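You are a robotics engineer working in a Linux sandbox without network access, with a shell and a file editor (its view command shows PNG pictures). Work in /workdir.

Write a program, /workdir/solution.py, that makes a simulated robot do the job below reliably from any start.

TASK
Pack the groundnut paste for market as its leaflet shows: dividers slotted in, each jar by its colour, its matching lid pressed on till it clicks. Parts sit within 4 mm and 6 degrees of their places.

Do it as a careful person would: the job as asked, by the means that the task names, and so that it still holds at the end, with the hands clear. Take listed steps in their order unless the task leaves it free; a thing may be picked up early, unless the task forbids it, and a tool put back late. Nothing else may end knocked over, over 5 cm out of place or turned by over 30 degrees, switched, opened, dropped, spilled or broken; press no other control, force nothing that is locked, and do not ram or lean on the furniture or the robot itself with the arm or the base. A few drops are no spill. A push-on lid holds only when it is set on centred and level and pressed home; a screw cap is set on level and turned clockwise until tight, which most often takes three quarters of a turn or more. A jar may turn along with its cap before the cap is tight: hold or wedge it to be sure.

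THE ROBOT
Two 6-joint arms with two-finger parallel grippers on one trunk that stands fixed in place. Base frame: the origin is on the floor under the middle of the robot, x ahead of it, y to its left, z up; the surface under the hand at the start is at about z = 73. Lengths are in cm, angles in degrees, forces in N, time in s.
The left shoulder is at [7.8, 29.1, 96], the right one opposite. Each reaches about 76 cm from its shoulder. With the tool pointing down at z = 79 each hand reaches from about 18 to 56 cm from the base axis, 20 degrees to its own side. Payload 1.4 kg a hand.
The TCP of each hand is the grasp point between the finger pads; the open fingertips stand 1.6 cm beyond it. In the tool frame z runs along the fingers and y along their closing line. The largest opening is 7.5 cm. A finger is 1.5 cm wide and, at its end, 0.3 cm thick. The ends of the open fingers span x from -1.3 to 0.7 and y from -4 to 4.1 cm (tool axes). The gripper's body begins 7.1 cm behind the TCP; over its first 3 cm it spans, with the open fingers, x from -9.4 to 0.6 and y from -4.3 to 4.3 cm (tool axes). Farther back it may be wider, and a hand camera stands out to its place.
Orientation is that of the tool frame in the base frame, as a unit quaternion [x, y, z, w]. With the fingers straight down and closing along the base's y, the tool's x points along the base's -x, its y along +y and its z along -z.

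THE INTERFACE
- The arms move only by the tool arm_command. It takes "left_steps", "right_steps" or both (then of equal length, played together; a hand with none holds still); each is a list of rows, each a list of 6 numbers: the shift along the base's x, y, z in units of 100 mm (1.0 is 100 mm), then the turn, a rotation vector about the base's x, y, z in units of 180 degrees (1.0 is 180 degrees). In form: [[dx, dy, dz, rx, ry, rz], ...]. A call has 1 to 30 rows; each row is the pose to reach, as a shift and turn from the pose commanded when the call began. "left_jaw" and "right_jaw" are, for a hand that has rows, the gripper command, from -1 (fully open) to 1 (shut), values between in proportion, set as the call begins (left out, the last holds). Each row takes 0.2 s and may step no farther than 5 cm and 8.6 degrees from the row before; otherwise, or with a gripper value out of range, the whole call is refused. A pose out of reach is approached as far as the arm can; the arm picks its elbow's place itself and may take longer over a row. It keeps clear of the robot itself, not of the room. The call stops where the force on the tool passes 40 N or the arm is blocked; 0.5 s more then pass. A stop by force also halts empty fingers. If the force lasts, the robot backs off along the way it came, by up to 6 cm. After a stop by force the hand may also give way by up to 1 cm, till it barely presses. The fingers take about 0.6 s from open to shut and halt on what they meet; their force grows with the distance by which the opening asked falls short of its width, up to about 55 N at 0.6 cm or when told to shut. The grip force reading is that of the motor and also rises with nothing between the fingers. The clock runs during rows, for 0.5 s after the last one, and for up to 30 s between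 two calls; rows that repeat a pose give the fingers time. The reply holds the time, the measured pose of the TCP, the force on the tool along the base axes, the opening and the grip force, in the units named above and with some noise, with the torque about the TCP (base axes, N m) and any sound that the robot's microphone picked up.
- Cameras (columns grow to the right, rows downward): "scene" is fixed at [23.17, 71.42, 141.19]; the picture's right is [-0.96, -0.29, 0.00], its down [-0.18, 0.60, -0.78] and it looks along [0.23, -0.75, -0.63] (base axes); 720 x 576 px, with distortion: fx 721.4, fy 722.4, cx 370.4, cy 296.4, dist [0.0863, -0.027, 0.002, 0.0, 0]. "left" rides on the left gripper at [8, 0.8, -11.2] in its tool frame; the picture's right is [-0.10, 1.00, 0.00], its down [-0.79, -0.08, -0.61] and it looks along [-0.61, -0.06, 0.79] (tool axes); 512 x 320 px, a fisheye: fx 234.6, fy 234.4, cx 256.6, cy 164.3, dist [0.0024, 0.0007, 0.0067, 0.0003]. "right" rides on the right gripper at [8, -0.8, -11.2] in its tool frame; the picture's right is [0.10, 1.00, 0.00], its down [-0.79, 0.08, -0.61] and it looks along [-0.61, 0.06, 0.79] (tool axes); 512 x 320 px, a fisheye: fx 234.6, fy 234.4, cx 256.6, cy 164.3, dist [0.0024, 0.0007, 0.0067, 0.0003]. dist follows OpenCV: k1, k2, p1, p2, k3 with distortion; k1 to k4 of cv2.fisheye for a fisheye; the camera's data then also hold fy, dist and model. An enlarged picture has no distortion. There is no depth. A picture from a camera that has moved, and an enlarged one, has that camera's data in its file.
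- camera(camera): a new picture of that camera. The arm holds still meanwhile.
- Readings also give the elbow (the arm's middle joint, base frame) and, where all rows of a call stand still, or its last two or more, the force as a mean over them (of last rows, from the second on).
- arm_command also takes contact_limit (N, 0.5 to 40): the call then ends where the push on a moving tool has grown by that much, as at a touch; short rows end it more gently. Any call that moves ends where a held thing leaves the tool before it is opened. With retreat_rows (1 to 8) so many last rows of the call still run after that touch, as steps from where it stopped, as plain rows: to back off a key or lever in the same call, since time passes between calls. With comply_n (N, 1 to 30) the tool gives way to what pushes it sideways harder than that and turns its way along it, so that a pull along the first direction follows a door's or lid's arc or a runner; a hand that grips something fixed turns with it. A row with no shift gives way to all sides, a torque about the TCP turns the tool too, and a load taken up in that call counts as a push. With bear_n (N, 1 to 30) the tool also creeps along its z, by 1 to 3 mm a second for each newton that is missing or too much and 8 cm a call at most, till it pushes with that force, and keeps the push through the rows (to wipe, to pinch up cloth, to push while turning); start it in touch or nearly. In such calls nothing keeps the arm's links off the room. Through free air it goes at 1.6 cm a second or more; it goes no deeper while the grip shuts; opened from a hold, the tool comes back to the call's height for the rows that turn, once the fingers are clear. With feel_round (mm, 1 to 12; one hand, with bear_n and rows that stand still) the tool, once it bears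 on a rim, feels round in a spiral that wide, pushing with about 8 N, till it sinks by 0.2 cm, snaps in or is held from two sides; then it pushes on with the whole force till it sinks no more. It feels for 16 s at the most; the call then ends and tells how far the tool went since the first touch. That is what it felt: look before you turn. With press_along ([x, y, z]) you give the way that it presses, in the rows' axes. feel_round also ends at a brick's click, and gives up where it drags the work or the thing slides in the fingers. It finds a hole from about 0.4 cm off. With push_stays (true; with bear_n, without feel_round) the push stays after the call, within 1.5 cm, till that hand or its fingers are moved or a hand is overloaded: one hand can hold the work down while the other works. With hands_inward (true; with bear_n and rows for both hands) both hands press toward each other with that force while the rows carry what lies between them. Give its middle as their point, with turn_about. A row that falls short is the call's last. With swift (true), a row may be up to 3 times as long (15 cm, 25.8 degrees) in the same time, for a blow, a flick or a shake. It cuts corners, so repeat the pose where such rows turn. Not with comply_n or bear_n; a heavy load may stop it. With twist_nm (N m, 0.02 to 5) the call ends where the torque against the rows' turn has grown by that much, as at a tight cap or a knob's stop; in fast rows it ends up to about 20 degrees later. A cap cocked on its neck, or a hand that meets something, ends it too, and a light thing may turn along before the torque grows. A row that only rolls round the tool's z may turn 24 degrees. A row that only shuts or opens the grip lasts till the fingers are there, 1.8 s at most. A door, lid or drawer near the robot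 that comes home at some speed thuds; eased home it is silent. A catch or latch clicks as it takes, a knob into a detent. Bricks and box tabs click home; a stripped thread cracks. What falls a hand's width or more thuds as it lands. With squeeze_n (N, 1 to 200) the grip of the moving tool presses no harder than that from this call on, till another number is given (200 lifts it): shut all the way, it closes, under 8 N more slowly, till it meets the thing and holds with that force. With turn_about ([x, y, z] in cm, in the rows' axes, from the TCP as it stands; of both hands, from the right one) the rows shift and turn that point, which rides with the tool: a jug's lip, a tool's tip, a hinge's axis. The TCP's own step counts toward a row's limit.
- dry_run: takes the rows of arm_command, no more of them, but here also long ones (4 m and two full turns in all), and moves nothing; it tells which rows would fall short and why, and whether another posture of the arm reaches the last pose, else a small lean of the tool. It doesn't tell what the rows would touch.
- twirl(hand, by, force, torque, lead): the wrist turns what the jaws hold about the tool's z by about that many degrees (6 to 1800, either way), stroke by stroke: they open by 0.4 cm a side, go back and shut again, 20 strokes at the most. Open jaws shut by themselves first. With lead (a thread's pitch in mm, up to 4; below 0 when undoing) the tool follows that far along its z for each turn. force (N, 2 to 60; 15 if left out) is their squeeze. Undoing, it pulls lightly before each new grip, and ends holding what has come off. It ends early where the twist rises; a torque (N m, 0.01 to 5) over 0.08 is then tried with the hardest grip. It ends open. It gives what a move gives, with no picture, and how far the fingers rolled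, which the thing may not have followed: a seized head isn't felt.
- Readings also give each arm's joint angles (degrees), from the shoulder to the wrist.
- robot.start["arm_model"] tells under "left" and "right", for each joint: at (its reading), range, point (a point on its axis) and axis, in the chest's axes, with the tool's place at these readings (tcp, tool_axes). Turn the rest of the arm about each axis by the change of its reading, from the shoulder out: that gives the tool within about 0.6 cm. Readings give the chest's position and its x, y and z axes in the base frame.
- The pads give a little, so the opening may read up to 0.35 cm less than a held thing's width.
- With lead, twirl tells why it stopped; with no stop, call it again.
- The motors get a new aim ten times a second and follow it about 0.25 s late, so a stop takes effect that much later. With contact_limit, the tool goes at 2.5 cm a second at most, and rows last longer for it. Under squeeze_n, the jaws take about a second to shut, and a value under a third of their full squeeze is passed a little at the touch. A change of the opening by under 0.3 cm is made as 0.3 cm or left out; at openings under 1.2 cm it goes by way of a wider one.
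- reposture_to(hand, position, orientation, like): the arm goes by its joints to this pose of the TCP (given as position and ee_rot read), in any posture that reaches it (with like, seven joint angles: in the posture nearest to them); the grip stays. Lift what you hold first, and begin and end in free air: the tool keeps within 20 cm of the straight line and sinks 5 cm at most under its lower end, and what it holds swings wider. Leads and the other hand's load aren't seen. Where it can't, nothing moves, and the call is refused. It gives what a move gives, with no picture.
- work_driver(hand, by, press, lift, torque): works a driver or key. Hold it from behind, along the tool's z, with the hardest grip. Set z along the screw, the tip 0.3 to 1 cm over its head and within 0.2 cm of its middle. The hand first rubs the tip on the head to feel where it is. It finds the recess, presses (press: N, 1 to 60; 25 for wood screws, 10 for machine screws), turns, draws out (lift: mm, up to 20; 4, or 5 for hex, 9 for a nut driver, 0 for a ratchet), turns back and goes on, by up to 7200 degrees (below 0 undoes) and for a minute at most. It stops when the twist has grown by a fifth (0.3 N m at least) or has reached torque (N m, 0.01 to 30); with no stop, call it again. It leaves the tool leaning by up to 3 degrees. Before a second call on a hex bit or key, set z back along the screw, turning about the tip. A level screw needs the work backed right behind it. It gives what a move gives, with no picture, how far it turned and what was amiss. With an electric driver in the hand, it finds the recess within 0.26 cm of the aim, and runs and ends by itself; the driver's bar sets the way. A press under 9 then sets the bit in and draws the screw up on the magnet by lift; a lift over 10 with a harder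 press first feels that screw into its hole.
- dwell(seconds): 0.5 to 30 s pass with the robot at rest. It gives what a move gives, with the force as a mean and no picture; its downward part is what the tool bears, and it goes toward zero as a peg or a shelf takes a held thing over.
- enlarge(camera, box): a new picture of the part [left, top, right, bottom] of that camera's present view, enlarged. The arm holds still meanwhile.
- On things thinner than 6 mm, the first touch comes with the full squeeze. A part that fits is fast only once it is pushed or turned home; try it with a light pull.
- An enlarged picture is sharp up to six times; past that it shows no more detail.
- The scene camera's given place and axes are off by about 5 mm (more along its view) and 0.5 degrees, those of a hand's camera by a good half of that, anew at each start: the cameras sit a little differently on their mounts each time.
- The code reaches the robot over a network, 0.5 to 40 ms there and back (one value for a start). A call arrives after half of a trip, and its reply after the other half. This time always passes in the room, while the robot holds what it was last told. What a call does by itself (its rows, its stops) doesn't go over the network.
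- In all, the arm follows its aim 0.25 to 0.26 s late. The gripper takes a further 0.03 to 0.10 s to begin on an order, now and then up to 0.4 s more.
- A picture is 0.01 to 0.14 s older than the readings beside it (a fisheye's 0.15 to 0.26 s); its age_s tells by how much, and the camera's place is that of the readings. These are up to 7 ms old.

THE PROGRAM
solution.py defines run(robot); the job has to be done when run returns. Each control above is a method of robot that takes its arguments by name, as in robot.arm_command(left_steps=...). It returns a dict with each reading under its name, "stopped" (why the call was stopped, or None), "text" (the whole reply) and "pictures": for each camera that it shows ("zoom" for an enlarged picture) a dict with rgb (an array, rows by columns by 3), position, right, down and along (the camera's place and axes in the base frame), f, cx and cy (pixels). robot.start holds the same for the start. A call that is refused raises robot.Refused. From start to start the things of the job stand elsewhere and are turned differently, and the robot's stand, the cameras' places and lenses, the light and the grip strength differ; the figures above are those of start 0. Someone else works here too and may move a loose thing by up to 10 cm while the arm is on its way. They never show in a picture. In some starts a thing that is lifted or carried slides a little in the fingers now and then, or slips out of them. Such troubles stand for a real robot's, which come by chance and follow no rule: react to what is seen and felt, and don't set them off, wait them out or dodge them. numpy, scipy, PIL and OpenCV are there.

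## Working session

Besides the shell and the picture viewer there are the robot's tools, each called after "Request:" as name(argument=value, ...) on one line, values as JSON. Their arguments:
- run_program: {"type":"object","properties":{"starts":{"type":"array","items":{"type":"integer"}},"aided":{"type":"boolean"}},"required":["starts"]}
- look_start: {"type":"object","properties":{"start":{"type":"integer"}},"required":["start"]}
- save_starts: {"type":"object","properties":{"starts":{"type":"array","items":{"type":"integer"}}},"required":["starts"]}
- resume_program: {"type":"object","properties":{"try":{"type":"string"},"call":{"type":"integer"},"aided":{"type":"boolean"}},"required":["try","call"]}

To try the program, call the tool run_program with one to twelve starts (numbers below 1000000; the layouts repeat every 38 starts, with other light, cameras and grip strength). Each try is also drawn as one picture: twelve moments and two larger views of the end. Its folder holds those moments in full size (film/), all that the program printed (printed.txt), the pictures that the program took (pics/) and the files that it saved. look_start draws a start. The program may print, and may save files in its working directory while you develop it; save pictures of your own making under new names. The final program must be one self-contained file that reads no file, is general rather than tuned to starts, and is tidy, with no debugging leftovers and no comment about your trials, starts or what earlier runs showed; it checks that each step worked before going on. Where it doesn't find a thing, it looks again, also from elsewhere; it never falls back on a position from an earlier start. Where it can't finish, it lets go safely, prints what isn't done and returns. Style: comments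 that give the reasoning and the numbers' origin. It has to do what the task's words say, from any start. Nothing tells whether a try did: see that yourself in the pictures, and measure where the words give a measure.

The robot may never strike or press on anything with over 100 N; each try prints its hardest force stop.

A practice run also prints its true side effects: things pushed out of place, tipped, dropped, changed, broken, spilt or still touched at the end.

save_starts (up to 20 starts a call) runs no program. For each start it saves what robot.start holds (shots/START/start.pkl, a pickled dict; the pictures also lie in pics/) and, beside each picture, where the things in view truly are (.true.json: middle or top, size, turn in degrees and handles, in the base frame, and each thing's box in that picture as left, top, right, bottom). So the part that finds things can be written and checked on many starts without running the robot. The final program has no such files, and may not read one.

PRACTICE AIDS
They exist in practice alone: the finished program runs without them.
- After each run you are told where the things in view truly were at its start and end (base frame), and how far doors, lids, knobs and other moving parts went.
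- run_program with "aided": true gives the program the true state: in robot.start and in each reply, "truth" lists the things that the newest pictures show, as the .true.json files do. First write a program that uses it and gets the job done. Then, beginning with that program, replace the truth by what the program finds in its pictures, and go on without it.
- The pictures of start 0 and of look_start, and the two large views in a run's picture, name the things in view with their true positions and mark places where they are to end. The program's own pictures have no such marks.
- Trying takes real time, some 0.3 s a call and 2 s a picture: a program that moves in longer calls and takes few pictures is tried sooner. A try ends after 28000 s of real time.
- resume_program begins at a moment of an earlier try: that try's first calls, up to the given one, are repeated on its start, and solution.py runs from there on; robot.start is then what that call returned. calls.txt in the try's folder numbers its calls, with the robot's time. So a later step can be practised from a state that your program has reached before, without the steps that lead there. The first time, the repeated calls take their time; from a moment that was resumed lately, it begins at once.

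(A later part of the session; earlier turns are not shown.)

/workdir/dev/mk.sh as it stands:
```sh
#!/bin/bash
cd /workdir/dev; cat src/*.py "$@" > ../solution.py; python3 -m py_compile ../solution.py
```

View /workdir/runs/061_start281/film.png

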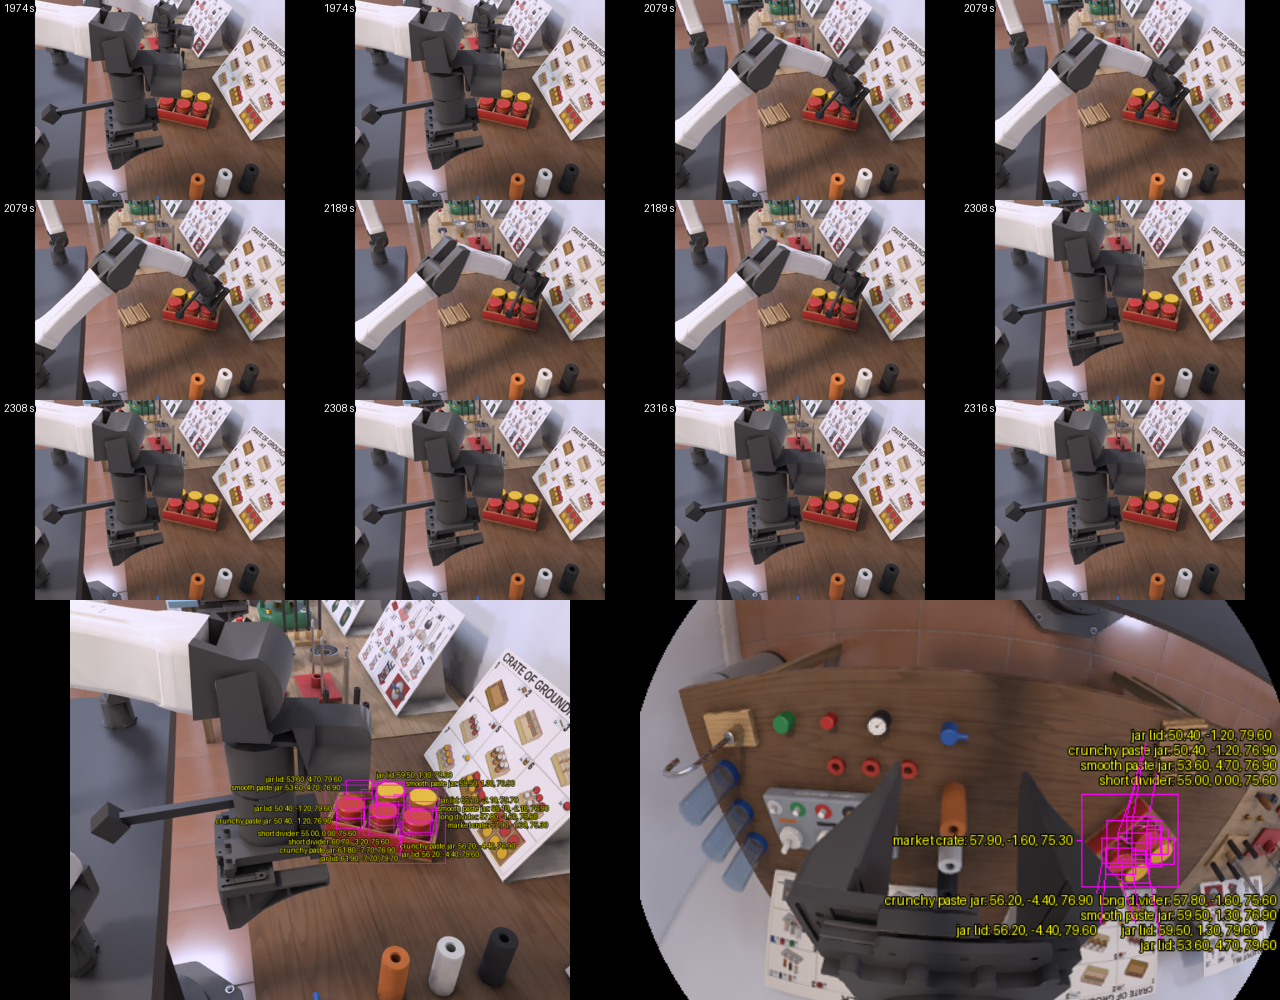

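```bash
cd /workdir/dev; cat src/70_survey.py src/87_upset.py
```

```text
# ---------------------------------------------------------------------------
# Getting about, and surveying the bench
# ---------------------------------------------------------------------------

# A lidded jar in the crate stands 7.5 cm high, and a plain move may sag by 1 cm.
CRUISE = TABLE + 9.2
# Things of the neighbouring benches stand up to 21 cm high.
ALOFT = TABLE + 28
# High places to look from, each for either arm: how far before the crate, how far
# from it toward the arm's own side, and the lean.
LOOKOUTS = ((24, 12, -8), (4, 16, 8), (13, 3, 0))
MORE_LOOKOUTS = ((14, 24, 0), (24, 0, -15), (0, 5, 15))
# The same from where a lost thing was last seen.
NEAR_LOOKOUTS = ((8, 0, 0), (0, 9, 12), (0, -9, 12))
COLOURS = ("red", "yellow")


def lowest(arm, tool):
    """The height of the lowest point of a hand and its load; over the robot's slab the hand counts as lower."""
    points, radii = hand_points(arm.opening)
    x, _, z = apply(tool, points).T - radii
    low = (z - (x < SLAB_X + 1) * (SLAB_Z + 1 - CRUISE)).min()
    if arm.held:
        low = min(low, apply(tool @ arm.grip, arm.held.hull[0].corners)[:, 2].min())
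    return low


def travel(arm, goal, **options):
    """Up, over everything in a straight line, and down to the goal."""
    start, poses = arm.aim, []
    joints = inverse(arm.side, start), inverse(arm.side, goal)
    for t in np.linspace(0, 1, 13):
        # The wrist turns as its joints would, so it never passes their limits.
        R = forward(arm.side, joints[0] + t * (joints[1] - joints[0]))[:3, :3]
        T = pose(between(start, goal, t)[:3, 3], R)
        # Between a high and a low place, most of the way is gone high.
        T[2, 3] = min(start[2, 3] + 4 * t * max(0, goal[2, 3] - start[2, 3]),
                      max(start[2, 3], goal[2, 3]), goal[2, 3] + 4 * (1 - t) * max(0, start[2, 3] - goal[2, 3]))
        poses.append(raised(T, max(0, CRUISE - lowest(arm, T))))
    arm.glide(poses + [goal], **options)


def within_reach(arm, goal):
    """A pose to look from, drawn back toward the shoulder as far as the arm needs."""
    while arm.slack(goal) < 6 and norm((goal[:3, 3] - shoulder(arm.side))[:2]) > 35:
        goal = shifted(goal, unit((shoulder(arm.side) - goal[:3, 3]) * [1, 1, 0]))
    return goal


def park(arm):
    """To the side and high, out of the other arm's way and mostly out of the scene camera's."""
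    goal = pose((26, 38 * arm.side, ALOFT), DOWN)
    if gap(arm.aim, goal)[0] > 3:
        travel(arm, goal)


def call_up(bench, arm):
    """Only one arm works at a time."""
    for other in bench.arms:
        if other is not arm:
            park(other)


def lookouts(bench, arms, spots, thing=None):
    """Views of the bench from one high place after another, round the crate or another thing."""
    for arm, (x, y, tilt) in itertools.product(arms, spots):
        call_up(bench, arm)
        middle = (thing or bench.crate).T[:3, 3] if bench.crate else (50, 0)
        travel(arm, within_reach(arm, pose((max(21, middle[0] - x), middle[1] + y * arm.side, ALOFT), attitude(0, tilt))))
        yield arm.look(wide=True)


def search_views(bench, first):
    """Ever more views for a search: from this arm, the other, further places, and the scene camera."""
    arms = sorted(bench.arms, key=lambda arm: arm is not first)
    yield from lookouts(bench, arms, LOOKOUTS)
    yield from lookouts(bench, arms, MORE_LOOKOUTS)
    park(arms[1])
    yield View(bench.robot.camera(camera="scene")["pictures"]["scene"])


def aligned(bench, views):
    """An arm's errors change with its posture, so each view is turned until the crate shows where it is mapped."""
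    for view in views:
        fit = Fit([view], [(thing.T, thing.solids) for thing in bench.family(bench.crate)], [], view.T[:3, 3], spread(2.0, 0.4))
        yield Overview(view.carried(fit.motion, []) if fit.score > 0.45 and fit.count > 100 else view)


def spot_crate(bench, views):
    """Finds the crate by pictures whose camera may yet be some degrees off."""
    crate, best = bench.crate or Thing("crate", flat(0, 0, TABLE)), (0.55, None)
    packed = [thing for thing in bench.packed() if not thing.missing]
    for overview in map(Overview, views):
        for T in [crate.T] * (crate is bench.crate) + [T for _, T in overview.propose([crate] + packed)[:2]]:
            inside = [(T @ inv(crate.T) @ thing.T, thing.solids) for thing in packed]
            fit = Fit([overview.view], [(T, CRATE)] + inside, [], T[:3, 3] + RIM * UP, spread([2.0, 2.0, 3.0], 1.5))
            note("spot crate", fit)
            if fit.count > 100 and fit.score > best[0]:
                best = fit.score, fit.motion @ T
        if best[0] > 0.66:
            break
    if best[1] is None:
        raise Trouble("the crate is not to be seen")
    if not bench.crate:
        bench.crate = crate
        bench.things.append(crate)
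    bench.put_crate(upright(best[1]))
    bench.loosen_crate(2.5, 4.0)


def overhead(bench, arm, thing, swing=0, tilt=10):
    """A picture from so close above a thing that the crate would just fit in."""
    call_up(bench, arm)
    middle = upright(thing.T)[:3, 3]
    heading = bearing(middle - shoulder(arm.side)) + swing
    goal = within_reach(arm, pose(middle + 15 * UP - (4 + tilt / 3) * toward(heading), attitude(heading, tilt)))
    travel(arm, goal)
    arm.ease(goal, fade=10)
    return arm.look()


def nearest_arm(bench, thing):
    """The arm to look at a thing with; a hand that holds something can't let the other one by."""
    return min(bench.arms, key=lambda arm: (not arm.held, norm(thing.T[:3, 3] - shoulder(arm.side))))


def crate_views(bench):
    """Three views into the crate, each placed by the crate as it shows there."""
    arm, views, seen = nearest_arm(bench, bench.crate), [], []
    for swing in (-50, 0, 50):
        views.append(overhead(bench, arm, bench.crate, swing, 0))
        bench.sight_crate(views[-1], arm)
        seen.append(bench.crate.T)
    return [view.carried(T @ inv(bench.crate.T), []) for view, T in zip(views, seen)]


def inspect(bench, things):
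    """Measures how these things stand in the crate."""
    views = crate_views(bench)
    for thing in things:
        if thing.kind in LENGTH:
            # Its slots let it do no more than stand too high, at one end or both.
            axes = np.kron(np.eye(2), thing.T[:3, :3])
            fit, _ = best_fit(views, [(thing.T, thing.solids)], bench.bodies(thing), thing.T[:3, 3],
                              [axes @ spread([0, 10 * lift, 0], [0.06, 0.06, lift]) for lift in (0.05, 0.3, 0.8)], 0.55)
            note(str(thing), fit)
            if fit.score < 0.3:
                raise Lost(thing)
            thing.T = fit.motion @ thing.T
        elif thing.kind == "jar":
            bench.sight(views, thing, 0.2, lean=0.3, lift=0.05)
        elif thing.kind == "capped":
            # Only the lid's rim is sharp enough for this, and its height is known.
            place = bench.crate.T @ thing.seat
            fit = Fit(views, [(place, thing.solids[-1:])], bench.bodies(thing) + [(place, thing.solids[:-1])],
                      place[:3, 3], spread(0, [0.25, 0.25, 0.02]))
            note("lid of " + str(thing), fit)
            if fit.score < 0.2:
                raise Lost(thing)
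            thing.T = fit.motion @ place
    note("inspect", bench)


def calibrate(bench, arm):
    """Looks at the crate from three sides, which tells the arm's joint offsets and its camera's mount."""
    for _ in range(3):
        views = [overhead(bench, arm, bench.crate, swing, tilt) for swing, tilt in ((0, 10), (-50, 25), (50, 5))]
        arm.find_mount(views)
        try:
            for view in views:
                bench.sight_crate(view, arm)
            note("calibrated", arm, bench)
            return
        except Lost:
            spot_crate(bench, search_views(bench, arm))
    raise Lost(bench.crate)


def rack_load(rack):
    """The three dividers as they stand in a full rack."""
    return [Thing(kind, rack.T @ flat(0, y, RACK_FLOOR), carrier=rack)
            for kind, y in (("long", RACK_PITCH), ("short", 0), ("short", -RACK_PITCH))]


def sightings(bench, overview, family):
    """Where a view shows the first of these things, with the others in it: (evidence, pose)."""
    thing, found = family[0], []
    for likeness, T in overview.propose(family):
        foot = T[:3, 3] + 1.5 * UP
        sight_line = foot + np.outer(np.arange(12), unit(overview.view.T[:3, 3] - foot))
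        if thing.kind == "leaflet":
            return [(likeness, T)]
        # What seems to stand in or behind another thing is its label, or a drawing on the leaflet.
        if distance(sight_line, bench.things).min() > 0.5:
            fit = Fit([overview.view], [(T @ inv(thing.T) @ member.T, member.solids) for member in family],
                      bench.bodies(), foot, spread([1, 1, 0 if thing.kind in ROUND else 3], 0.6))
            note("find " + str(thing), fit)
            T = flat(*(fit.motion @ T)[:2, 3], T[2, 3], yaw_of(fit.motion @ T))
            # Chance likenesses score up to about 0.45, and true ones about 0.7.
            if fit.score > 0.42 and fit.count > 15 and all(gap(T, other)[0] > 4 for _, other in found):
                found.append((likeness * min(1, (fit.score - 0.4) / 0.25), T))
    return found


def locate(bench, models, count, known, more):
    """The `count` best attested places of things like these families, as (kind, pose).

    It takes all known views, and as many more as it needs.
    """
    def weight(place):
        # Chance likenesses rarely show twice; each place begins with an empty entry.
        lone, blanks = len(place) == 2 and bool(models[0][0].colour), sum(gap(T, place[0][2])[0] < 4 for T in bench.blanks)
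        return sum(evidence ** 2 for evidence, _, _ in place) * 0.45 ** (lone + blanks)

    def near(T, places):
        return [place for place in places if norm((place[0][2] - T)[:2, 3]) < (4.5 if models[0][0].colour else 10)]

    places, chosen = [[] for _ in models], []
    for number, overview in enumerate(itertools.chain(known, more), 1):
        for family, own in zip(models, places):
            for evidence, T in sightings(bench, overview, family):
                if not near(T, own):
                    own.append([(0, None, T)])
                place = near(T, own)[0]
                place.append((evidence, family[0].kind, T))
                place.sort(key=lambda sighting: -sighting[0])
        chosen = []
        for place in sorted(sum(places, []), key=weight, reverse=True):
            if not near(place[0][2], chosen):
                chosen.append(place)
        note("places", models[0][0], [(round(weight(p), 2), p[0][1][0] + str(len(p) - 1), p[0][2][:2, 3]) for p in chosen])
        if number >= len(known) and len(chosen) >= count and weight(chosen[count - 1]) > 0.5:
            break
    if len(chosen) < count:
        raise Trouble(f"a {models[0][0]} is not to be seen")
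    return [place[0][1:] for place in chosen[:count]]


def survey(bench):
    """Makes the map: first the crate, by which the arms are calibrated, then all the rest."""
    right = bench.arms[1]
    at_start = [View(bench.robot.start["pictures"][name]) for name in ("left", "right", "scene")]
    spot_crate(bench, itertools.chain(at_start, search_views(bench, right)))
    known = []
    for arm in bench.arms[::-1]:
        calibrate(bench, arm)
        known += lookouts(bench, [arm], LOOKOUTS)
    known = list(aligned(bench, known))

    def more(views=aligned(bench, lookouts(bench, bench.arms, MORE_LOOKOUTS))):
        for overview in views:
            known.append(overview)
            yield overview

    for kind, colour in [("leaflet", None), ("rack", None)] + list(itertools.product(("jar", "lid"), COLOURS)):
        model = Thing(kind, flat(0, 0, TABLE), colour)
        family = [model] + (rack_load(model) if kind == "rack" else [])
        # The leaflet's foot is too far for the hands' low cameras to place it well.
        views = ([Overview(at_start[-1])], itertools.chain(known, more())) if kind == "leaflet" else (list(known), more())
        for _, T in locate(bench, [family], 3 if kind in ROUND else 1, *views):
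            thing = Thing(kind, T, colour)
            bench.things += [thing] + (rack_load(thing) if kind == "rack" else [])
    bench.home = upright(bench.crate.T)
    bench.zone = np.array([thing.T[:2, 3] for thing in bench.things if thing.kind != "leaflet"])
    note("map", bench)


def find_again(bench, thing):
    """A thing has been moved or dropped. Those like it can't be told from it, so all are sought."""
    arm = nearest_arm(bench, thing)
    if thing is bench.crate:
        spot_crate(bench, search_views(bench, arm))
        bench.sight_crate(overhead(bench, arm, thing), arm)
        return
    if norm(thing.T[:2, 3] - bench.crate.T[:2, 3]) < CRATE_X and thing.carrier in (None, bench.crate):
        with contextlib.suppress(Lost):
            bench.sight(crate_views(bench), thing, 0.6, lean=3, lift=1.5)
            thing.carrier = bench.crate
            return
        thing.carrier = thing.seat = None
    thing = thing.carrier or thing
    if thing.kind in LENGTH:
        raise Trouble(f"the {thing} has fallen out of its slots")
    sought, models = bench.loose(thing.kind, thing.colour), [bench.family(thing)]
    if thing.kind in ("jar", *UPSET):
        # A dropped jar may stand on either end, or lie on the table or on the crate's rim.
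        sought = [jar for kind in ("jar", *UPSET) for jar in bench.loose(kind, thing.colour)]
        models = [[Thing(kind, flat(0, 0, TABLE + z), thing.colour)]
                  for kind, z in (("jar", 0), ("inverted", 0), ("fallen", 0), ("fallen", RIM))]
    with bench.only([other for other in bench.things if other not in sought and other.carrier not in sought]):
        views = aligned(bench, itertools.chain(lookouts(bench, [arm], NEAR_LOOKOUTS, thing), search_views(bench, arm)))
        places = locate(bench, models, len(sought), list(itertools.islice(views, len(NEAR_LOOKOUTS))), views)
    for other, (kind, T) in zip(sought, places):
        bench.move(other, T)
        other.become(kind, T)


# ---------------------------------------------------------------------------
# Standing a dropped jar up again
# ---------------------------------------------------------------------------

# The hand clears the table at these leans, though its wrist seldom lets it lean back far.
LEAVING_TILTS = (-45, -37, -29, -21, -13, 41, 49, 57)
# A jar that is let go leaning by so much rocks into place, as it only topples from 42 degrees on.
MOST_LEAN = 26


def size_up(bench, jar):
    """From close above, makes sure how a jar has come to rest, and at which end its mouth is."""
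    arm, T = nearest_arm(bench, jar), jar.T
    views, guesses = [overhead(bench, arm, jar, swing) for swing in (-35, 35)], []
    for kind, yaw in (("jar", 0), ("inverted", 0), ("fallen", 0), ("fallen", 180)):
        start = T @ flat(0, 0, 0, yaw)
        fit, _ = best_fit(views, [(start, SHAPES[kind](jar.colour))], bench.bodies(jar), T[:3, 3] + JAR_R * UP,
                          [spread([0, 2, 8 * size], [size, size, 0.4]) for size in (0.8, 1.6)], 0.7)
        note(f"size {kind} {yaw}", fit)
        guesses.append((fit.score * min(1, fit.count / 50), kind, fit.motion @ start))
    score, kind, T = max(guesses, key=lambda guess: guess[0])
    if score < 0.3:
        raise Lost(jar)
    jar.become(kind, T)


def turns_it(key):
    """To stand a fallen jar on its bottom, the fingers have to lean toward that end."""
    _, tilt, _, *facing = key
    return facing in ([], [180 if tilt > 0 else 0])


def lean_left(first, second):
    """By how much the hand's turn from one hold to the other falls short of a right angle."""
    return second.tilt - first.tilt + 90 * np.sign(first.tilt)


def plan_turn(bench, jar, takes):
    """The best next carry of an upset jar, as (hold to take, hold to leave, spot), or None.

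    It is turned by a right angle: from its head to its side, or from its side to its bottom.
    If no hand can do that well from where it lies, it is first laid where and how one can.
    """
    def places(thing):
        return [spot @ flat(0, 0, 0, yaw) for spot in spots for yaw in ((0,) if thing.kind in ROUND else range(0, 360, 30))]

    def best_turn(holds):
        return min(((first.cost + 0.6 * second.cost + abs(lean_left(first, second)) / 10, (first, second, spot))
                    for first in holds.values() if turns_it(first.key) for second, spot in leaves
                    if second.arm is first.arm and abs(lean_left(first, second)) <= MOST_LEAN),
                   key=lambda way: way[0], default=(np.inf, None))

    turned = Thing("jar" if jar.kind == "fallen" else "fallen", jar.T, jar.colour)
    with bench.only([thing for thing in bench.things if thing is not jar]):
        spots = list(itertools.islice(free_spots(bench, jar), 14))
        keys = list(itertools.product(bench.arms, LEAVING_TILTS, [0.0]))
        leaves = [(hold, T) for T in places(turned) for hold in best_holds(bench, turned, T, FULL_OPENING, keys).values()]
        ways, keys = [best_turn(takes)], [key for key in all_keys(bench.arms, jar.kind) if turns_it(key) and not key[2]]
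        for T in places(jar):
            later = best_turn(best_holds(bench, jar, T, FULL_OPENING, keys))[0] + RELAY_COST
            if later < min(way[0] for way in ways):
                cost, first, second = cheapest(takes, best_holds(bench, jar, T, FULL_OPENING, list(takes)))
                ways.append((later + 0.8 * cost, (first, second, T)))
    return min(ways, key=lambda way: way[0])[1]


def turn_over(bench, arm):
    """Sets the upset jar in this hand down again, turned if that can be."""
    jar, plan = arm.held, plan_turn(bench, arm.held, {arm.hold.key: arm.hold})
    if not plan:
        raise Trouble(f"there is no room to put the {jar} down")
    first, second, spot = plan
    note("turn over", jar, second.kind, np.r_[second.heading, second.tilt, lean_left(first, second)], spot[:2, 3], yaw_of(spot))
    if second.kind != jar.kind:
        grips = [arm.grip @ LYING] if jar.kind == "fallen" else [
            arm.grip @ ON_ITS_HEAD @ flat(0, 0, 0, yaw) @ inv(LYING) for yaw in (0, 90, 180, 270)]
        lean = lean_left(first, second)
        arm.hold, arm.grip = second, max(grips, key=lambda grip: attitude(0, second.tilt - lean)[2] @ grip[:3, 2])
        jar.become(second.kind, arm.tool @ arm.grip)
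        spot = pose(spot[:3, 3] + JAR_R * sin(abs(lean)) * UP, rotation(lean * toward(second.heading - 90)) @ spot[:3, :3])
    set_down(bench, second, spot)


def set_right(bench, jar):
    """Does the next thing that an upset jar needs. Tells whether there was room; packing the others makes more."""
    size_up(bench, jar)
    if jar.kind == "jar":
        return True
    takes = best_holds(bench, jar, jar.T, FULL_OPENING)
    plan = takes and plan_turn(bench, jar, takes)
    if plan:
        hold = plan[0]
        note("PLAN", "stand up " + jar.kind, jar.T[:3, 3], np.r_[yaw_of(jar.T), hold.heading, hold.along, hold.cost], hold.arm.name, hold.tilt)
        grip(bench, jar, hold)
        hold.arm.ease(raised(hold.arm.tool, 3), fade=8)
        turn_over(bench, hold.arm)
    return bool(plan)
```

```bash
cd /workdir/dev; cat sm.py ck.py fin.py; sed -n 120,200p dbg.py
```

```text
import sys,glob,re
# compact summary of a batch
for d in sorted(glob.glob(f'/workdir/runs/{sys.argv[1]}_*'),key=lambda d:int(d.split('start')[1])):
    L=open(d+'/log.txt').read().split('\n');o=[];n=0;F=''
    for l in L:
        if l.startswith('PLAN'):
            m=re.match(r'PLAN (.*?) \[.*\] \[.*\] (\w+) (-?\d+)',l);o.append(' '+''.join(w[0] for w in m[1].split())+':'+m[2][0].upper()+m[3] if m else ' '+l[5:40]);n=0;F=''
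        elif 'misfit' in l: n+=1
        elif l.startswith('  press'): F=l.split()[1]
        elif 'DONE' in l: o.append(f'/{n}'+(f'F{F}' if F else ''))
        elif 'RELAY' in l: o.append('>relay')
        elif l.startswith(('TROUBLE','JUDGE','END')+(('INSPECT',) if len(sys.argv)>2 else ())) or 'Gave up' in l or 'Not fin' in l or 'FAILED' in l or ('STOP' in l and 'snap' not in l): o.append('\n    '+re.sub(r'; the comm.*one','',re.sub(r"[\[\]()',]",'',l.strip()) if 'INSP' not in l else l)[:200]+'\n   ')
    print(d.split('/')[-1],re.sub(r'\n\s*\n','\n',''.join(o)).rstrip())
"""stdin rows: start  crate x y yaw | long x y | short x y x y | red x y *3 | yellow x y *3"""
import sys,numpy as np
for l in sys.stdin:
    v=[float(x) for x in l.replace('|',' ').split()]
    if not v: continue
    s,c,yaw,P=int(v[0]),np.array(v[1:3]),np.radians(v[3]),np.array(v[4:]).reshape(-1,2)
    Q=(P-c)@np.array([[np.cos(yaw),-np.sin(yaw)],[np.sin(yaw),np.cos(yaw)]])
    seats=[[(0,0)]]+[[(-3.3,0),(3.3,0)]]*2+[[(x,3.3) for x in(-6.6,0,6.6)]]*3+[[(x,-3.3) for x in(-6.6,0,6.6)]]*3
    flip=[[(x,-y) for x,y in S] for S in seats]
    e=min(([10*min(np.hypot(*(q-p)) for p in S) for q,S in zip(Q,SS)] for SS in (seats,flip)),key=max)
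    side='smooth at local '+('+y' if Q[3,1]>0 else '-y')
    print(s,np.round(e,1),'max',round(max(e),1),side)
"""Builds the final solution.py: src without the note(...) statements."""
import ast,glob,sys,py_compile
src=''.join(open(f).read() for f in sorted(glob.glob('/workdir/dev/src/*.py')))
tree=ast.parse(src);drop=set()
for n in ast.walk(tree):
    if isinstance(n,ast.Expr) and isinstance(n.value,ast.Call) and getattr(n.value.func,'id','')=='note':
        drop|=set(range(n.lineno,n.end_lineno+1))
out=''.join(l for i,l in enumerate(src.splitlines(True),1) if i not in drop)
path=sys.argv[1] if len(sys.argv)>1 else '/workdir/solution.py'
open(path,'w').write(out);py_compile.compile(path,doraise=True)
tree=ast.parse(out)
# unused locals, arguments and globals
loads={n.id for n in ast.walk(tree) if isinstance(n,ast.Name) and isinstance(n.ctx,ast.Load)}|{n.attr for n in ast.walk(tree) if isinstance(n,ast.Attribute) and isinstance(n.ctx,ast.Load)}
for f in ast.walk(tree):
    if isinstance(f,(ast.FunctionDef,ast.ClassDef)) and f.name not in loads and not f.name.startswith('__') and f.name!='run': print('unused def',f.name)
    if isinstance(f,ast.FunctionDef):
        l={n.id for n in ast.walk(f) if isinstance(n,ast.Name) and isinstance(n.ctx,ast.Load)}
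        s={n.id for n in ast.walk(f) if isinstance(n,ast.Name) and isinstance(n.ctx,ast.Store)}|{a.arg for a in f.args.args}
        if s-l-{'_','self'}: print('unused in',f.name,s-l-{'_','self'})
    if isinstance(f,ast.Attribute) and isinstance(f.ctx,ast.Store) and f.attr not in loads: print('unused attr',f.attr)
for n in tree.body:
    if isinstance(n,ast.Assign):
        for m in ast.walk(n):
            if isinstance(m,ast.Name) and isinstance(m.ctx,ast.Store) and m.id not in loads: print('unused global',m.id)
print(len(out.splitlines()),'lines; long:',[(i,len(l)) for i,l in enumerate(out.splitlines(),1) if len(l)>130])
assert 'note(' not in out and 'truth' not in out
def guarded(f):
    def run(robot):
        robot=Proxy(robot)
        try: f(robot)
        except Exception as e:
            tb=traceback.extract_tb(e.__traceback__);print('FAILED',repr(e),[(x.name,x.lineno) for x in tb][-5:])
        judge(robot)
        pickle.dump(_LOG,open('log.pkl','wb'));log('END calls',robot.n,'clock',_LOG[-1][5] if _LOG else 0,'real',round(time.time()-_T0),'cpu',round(time.process_time()))
    return run
run=guarded(run)
```

```bash
cd /workdir/dev; ./mk.sh dbg.py; python3 fin.py /tmp/final.py; cp -r src src_bak13
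```

```text
unused in edges {'eye'}
2777 lines; long: [(2288, 131), (2315, 135)]
```

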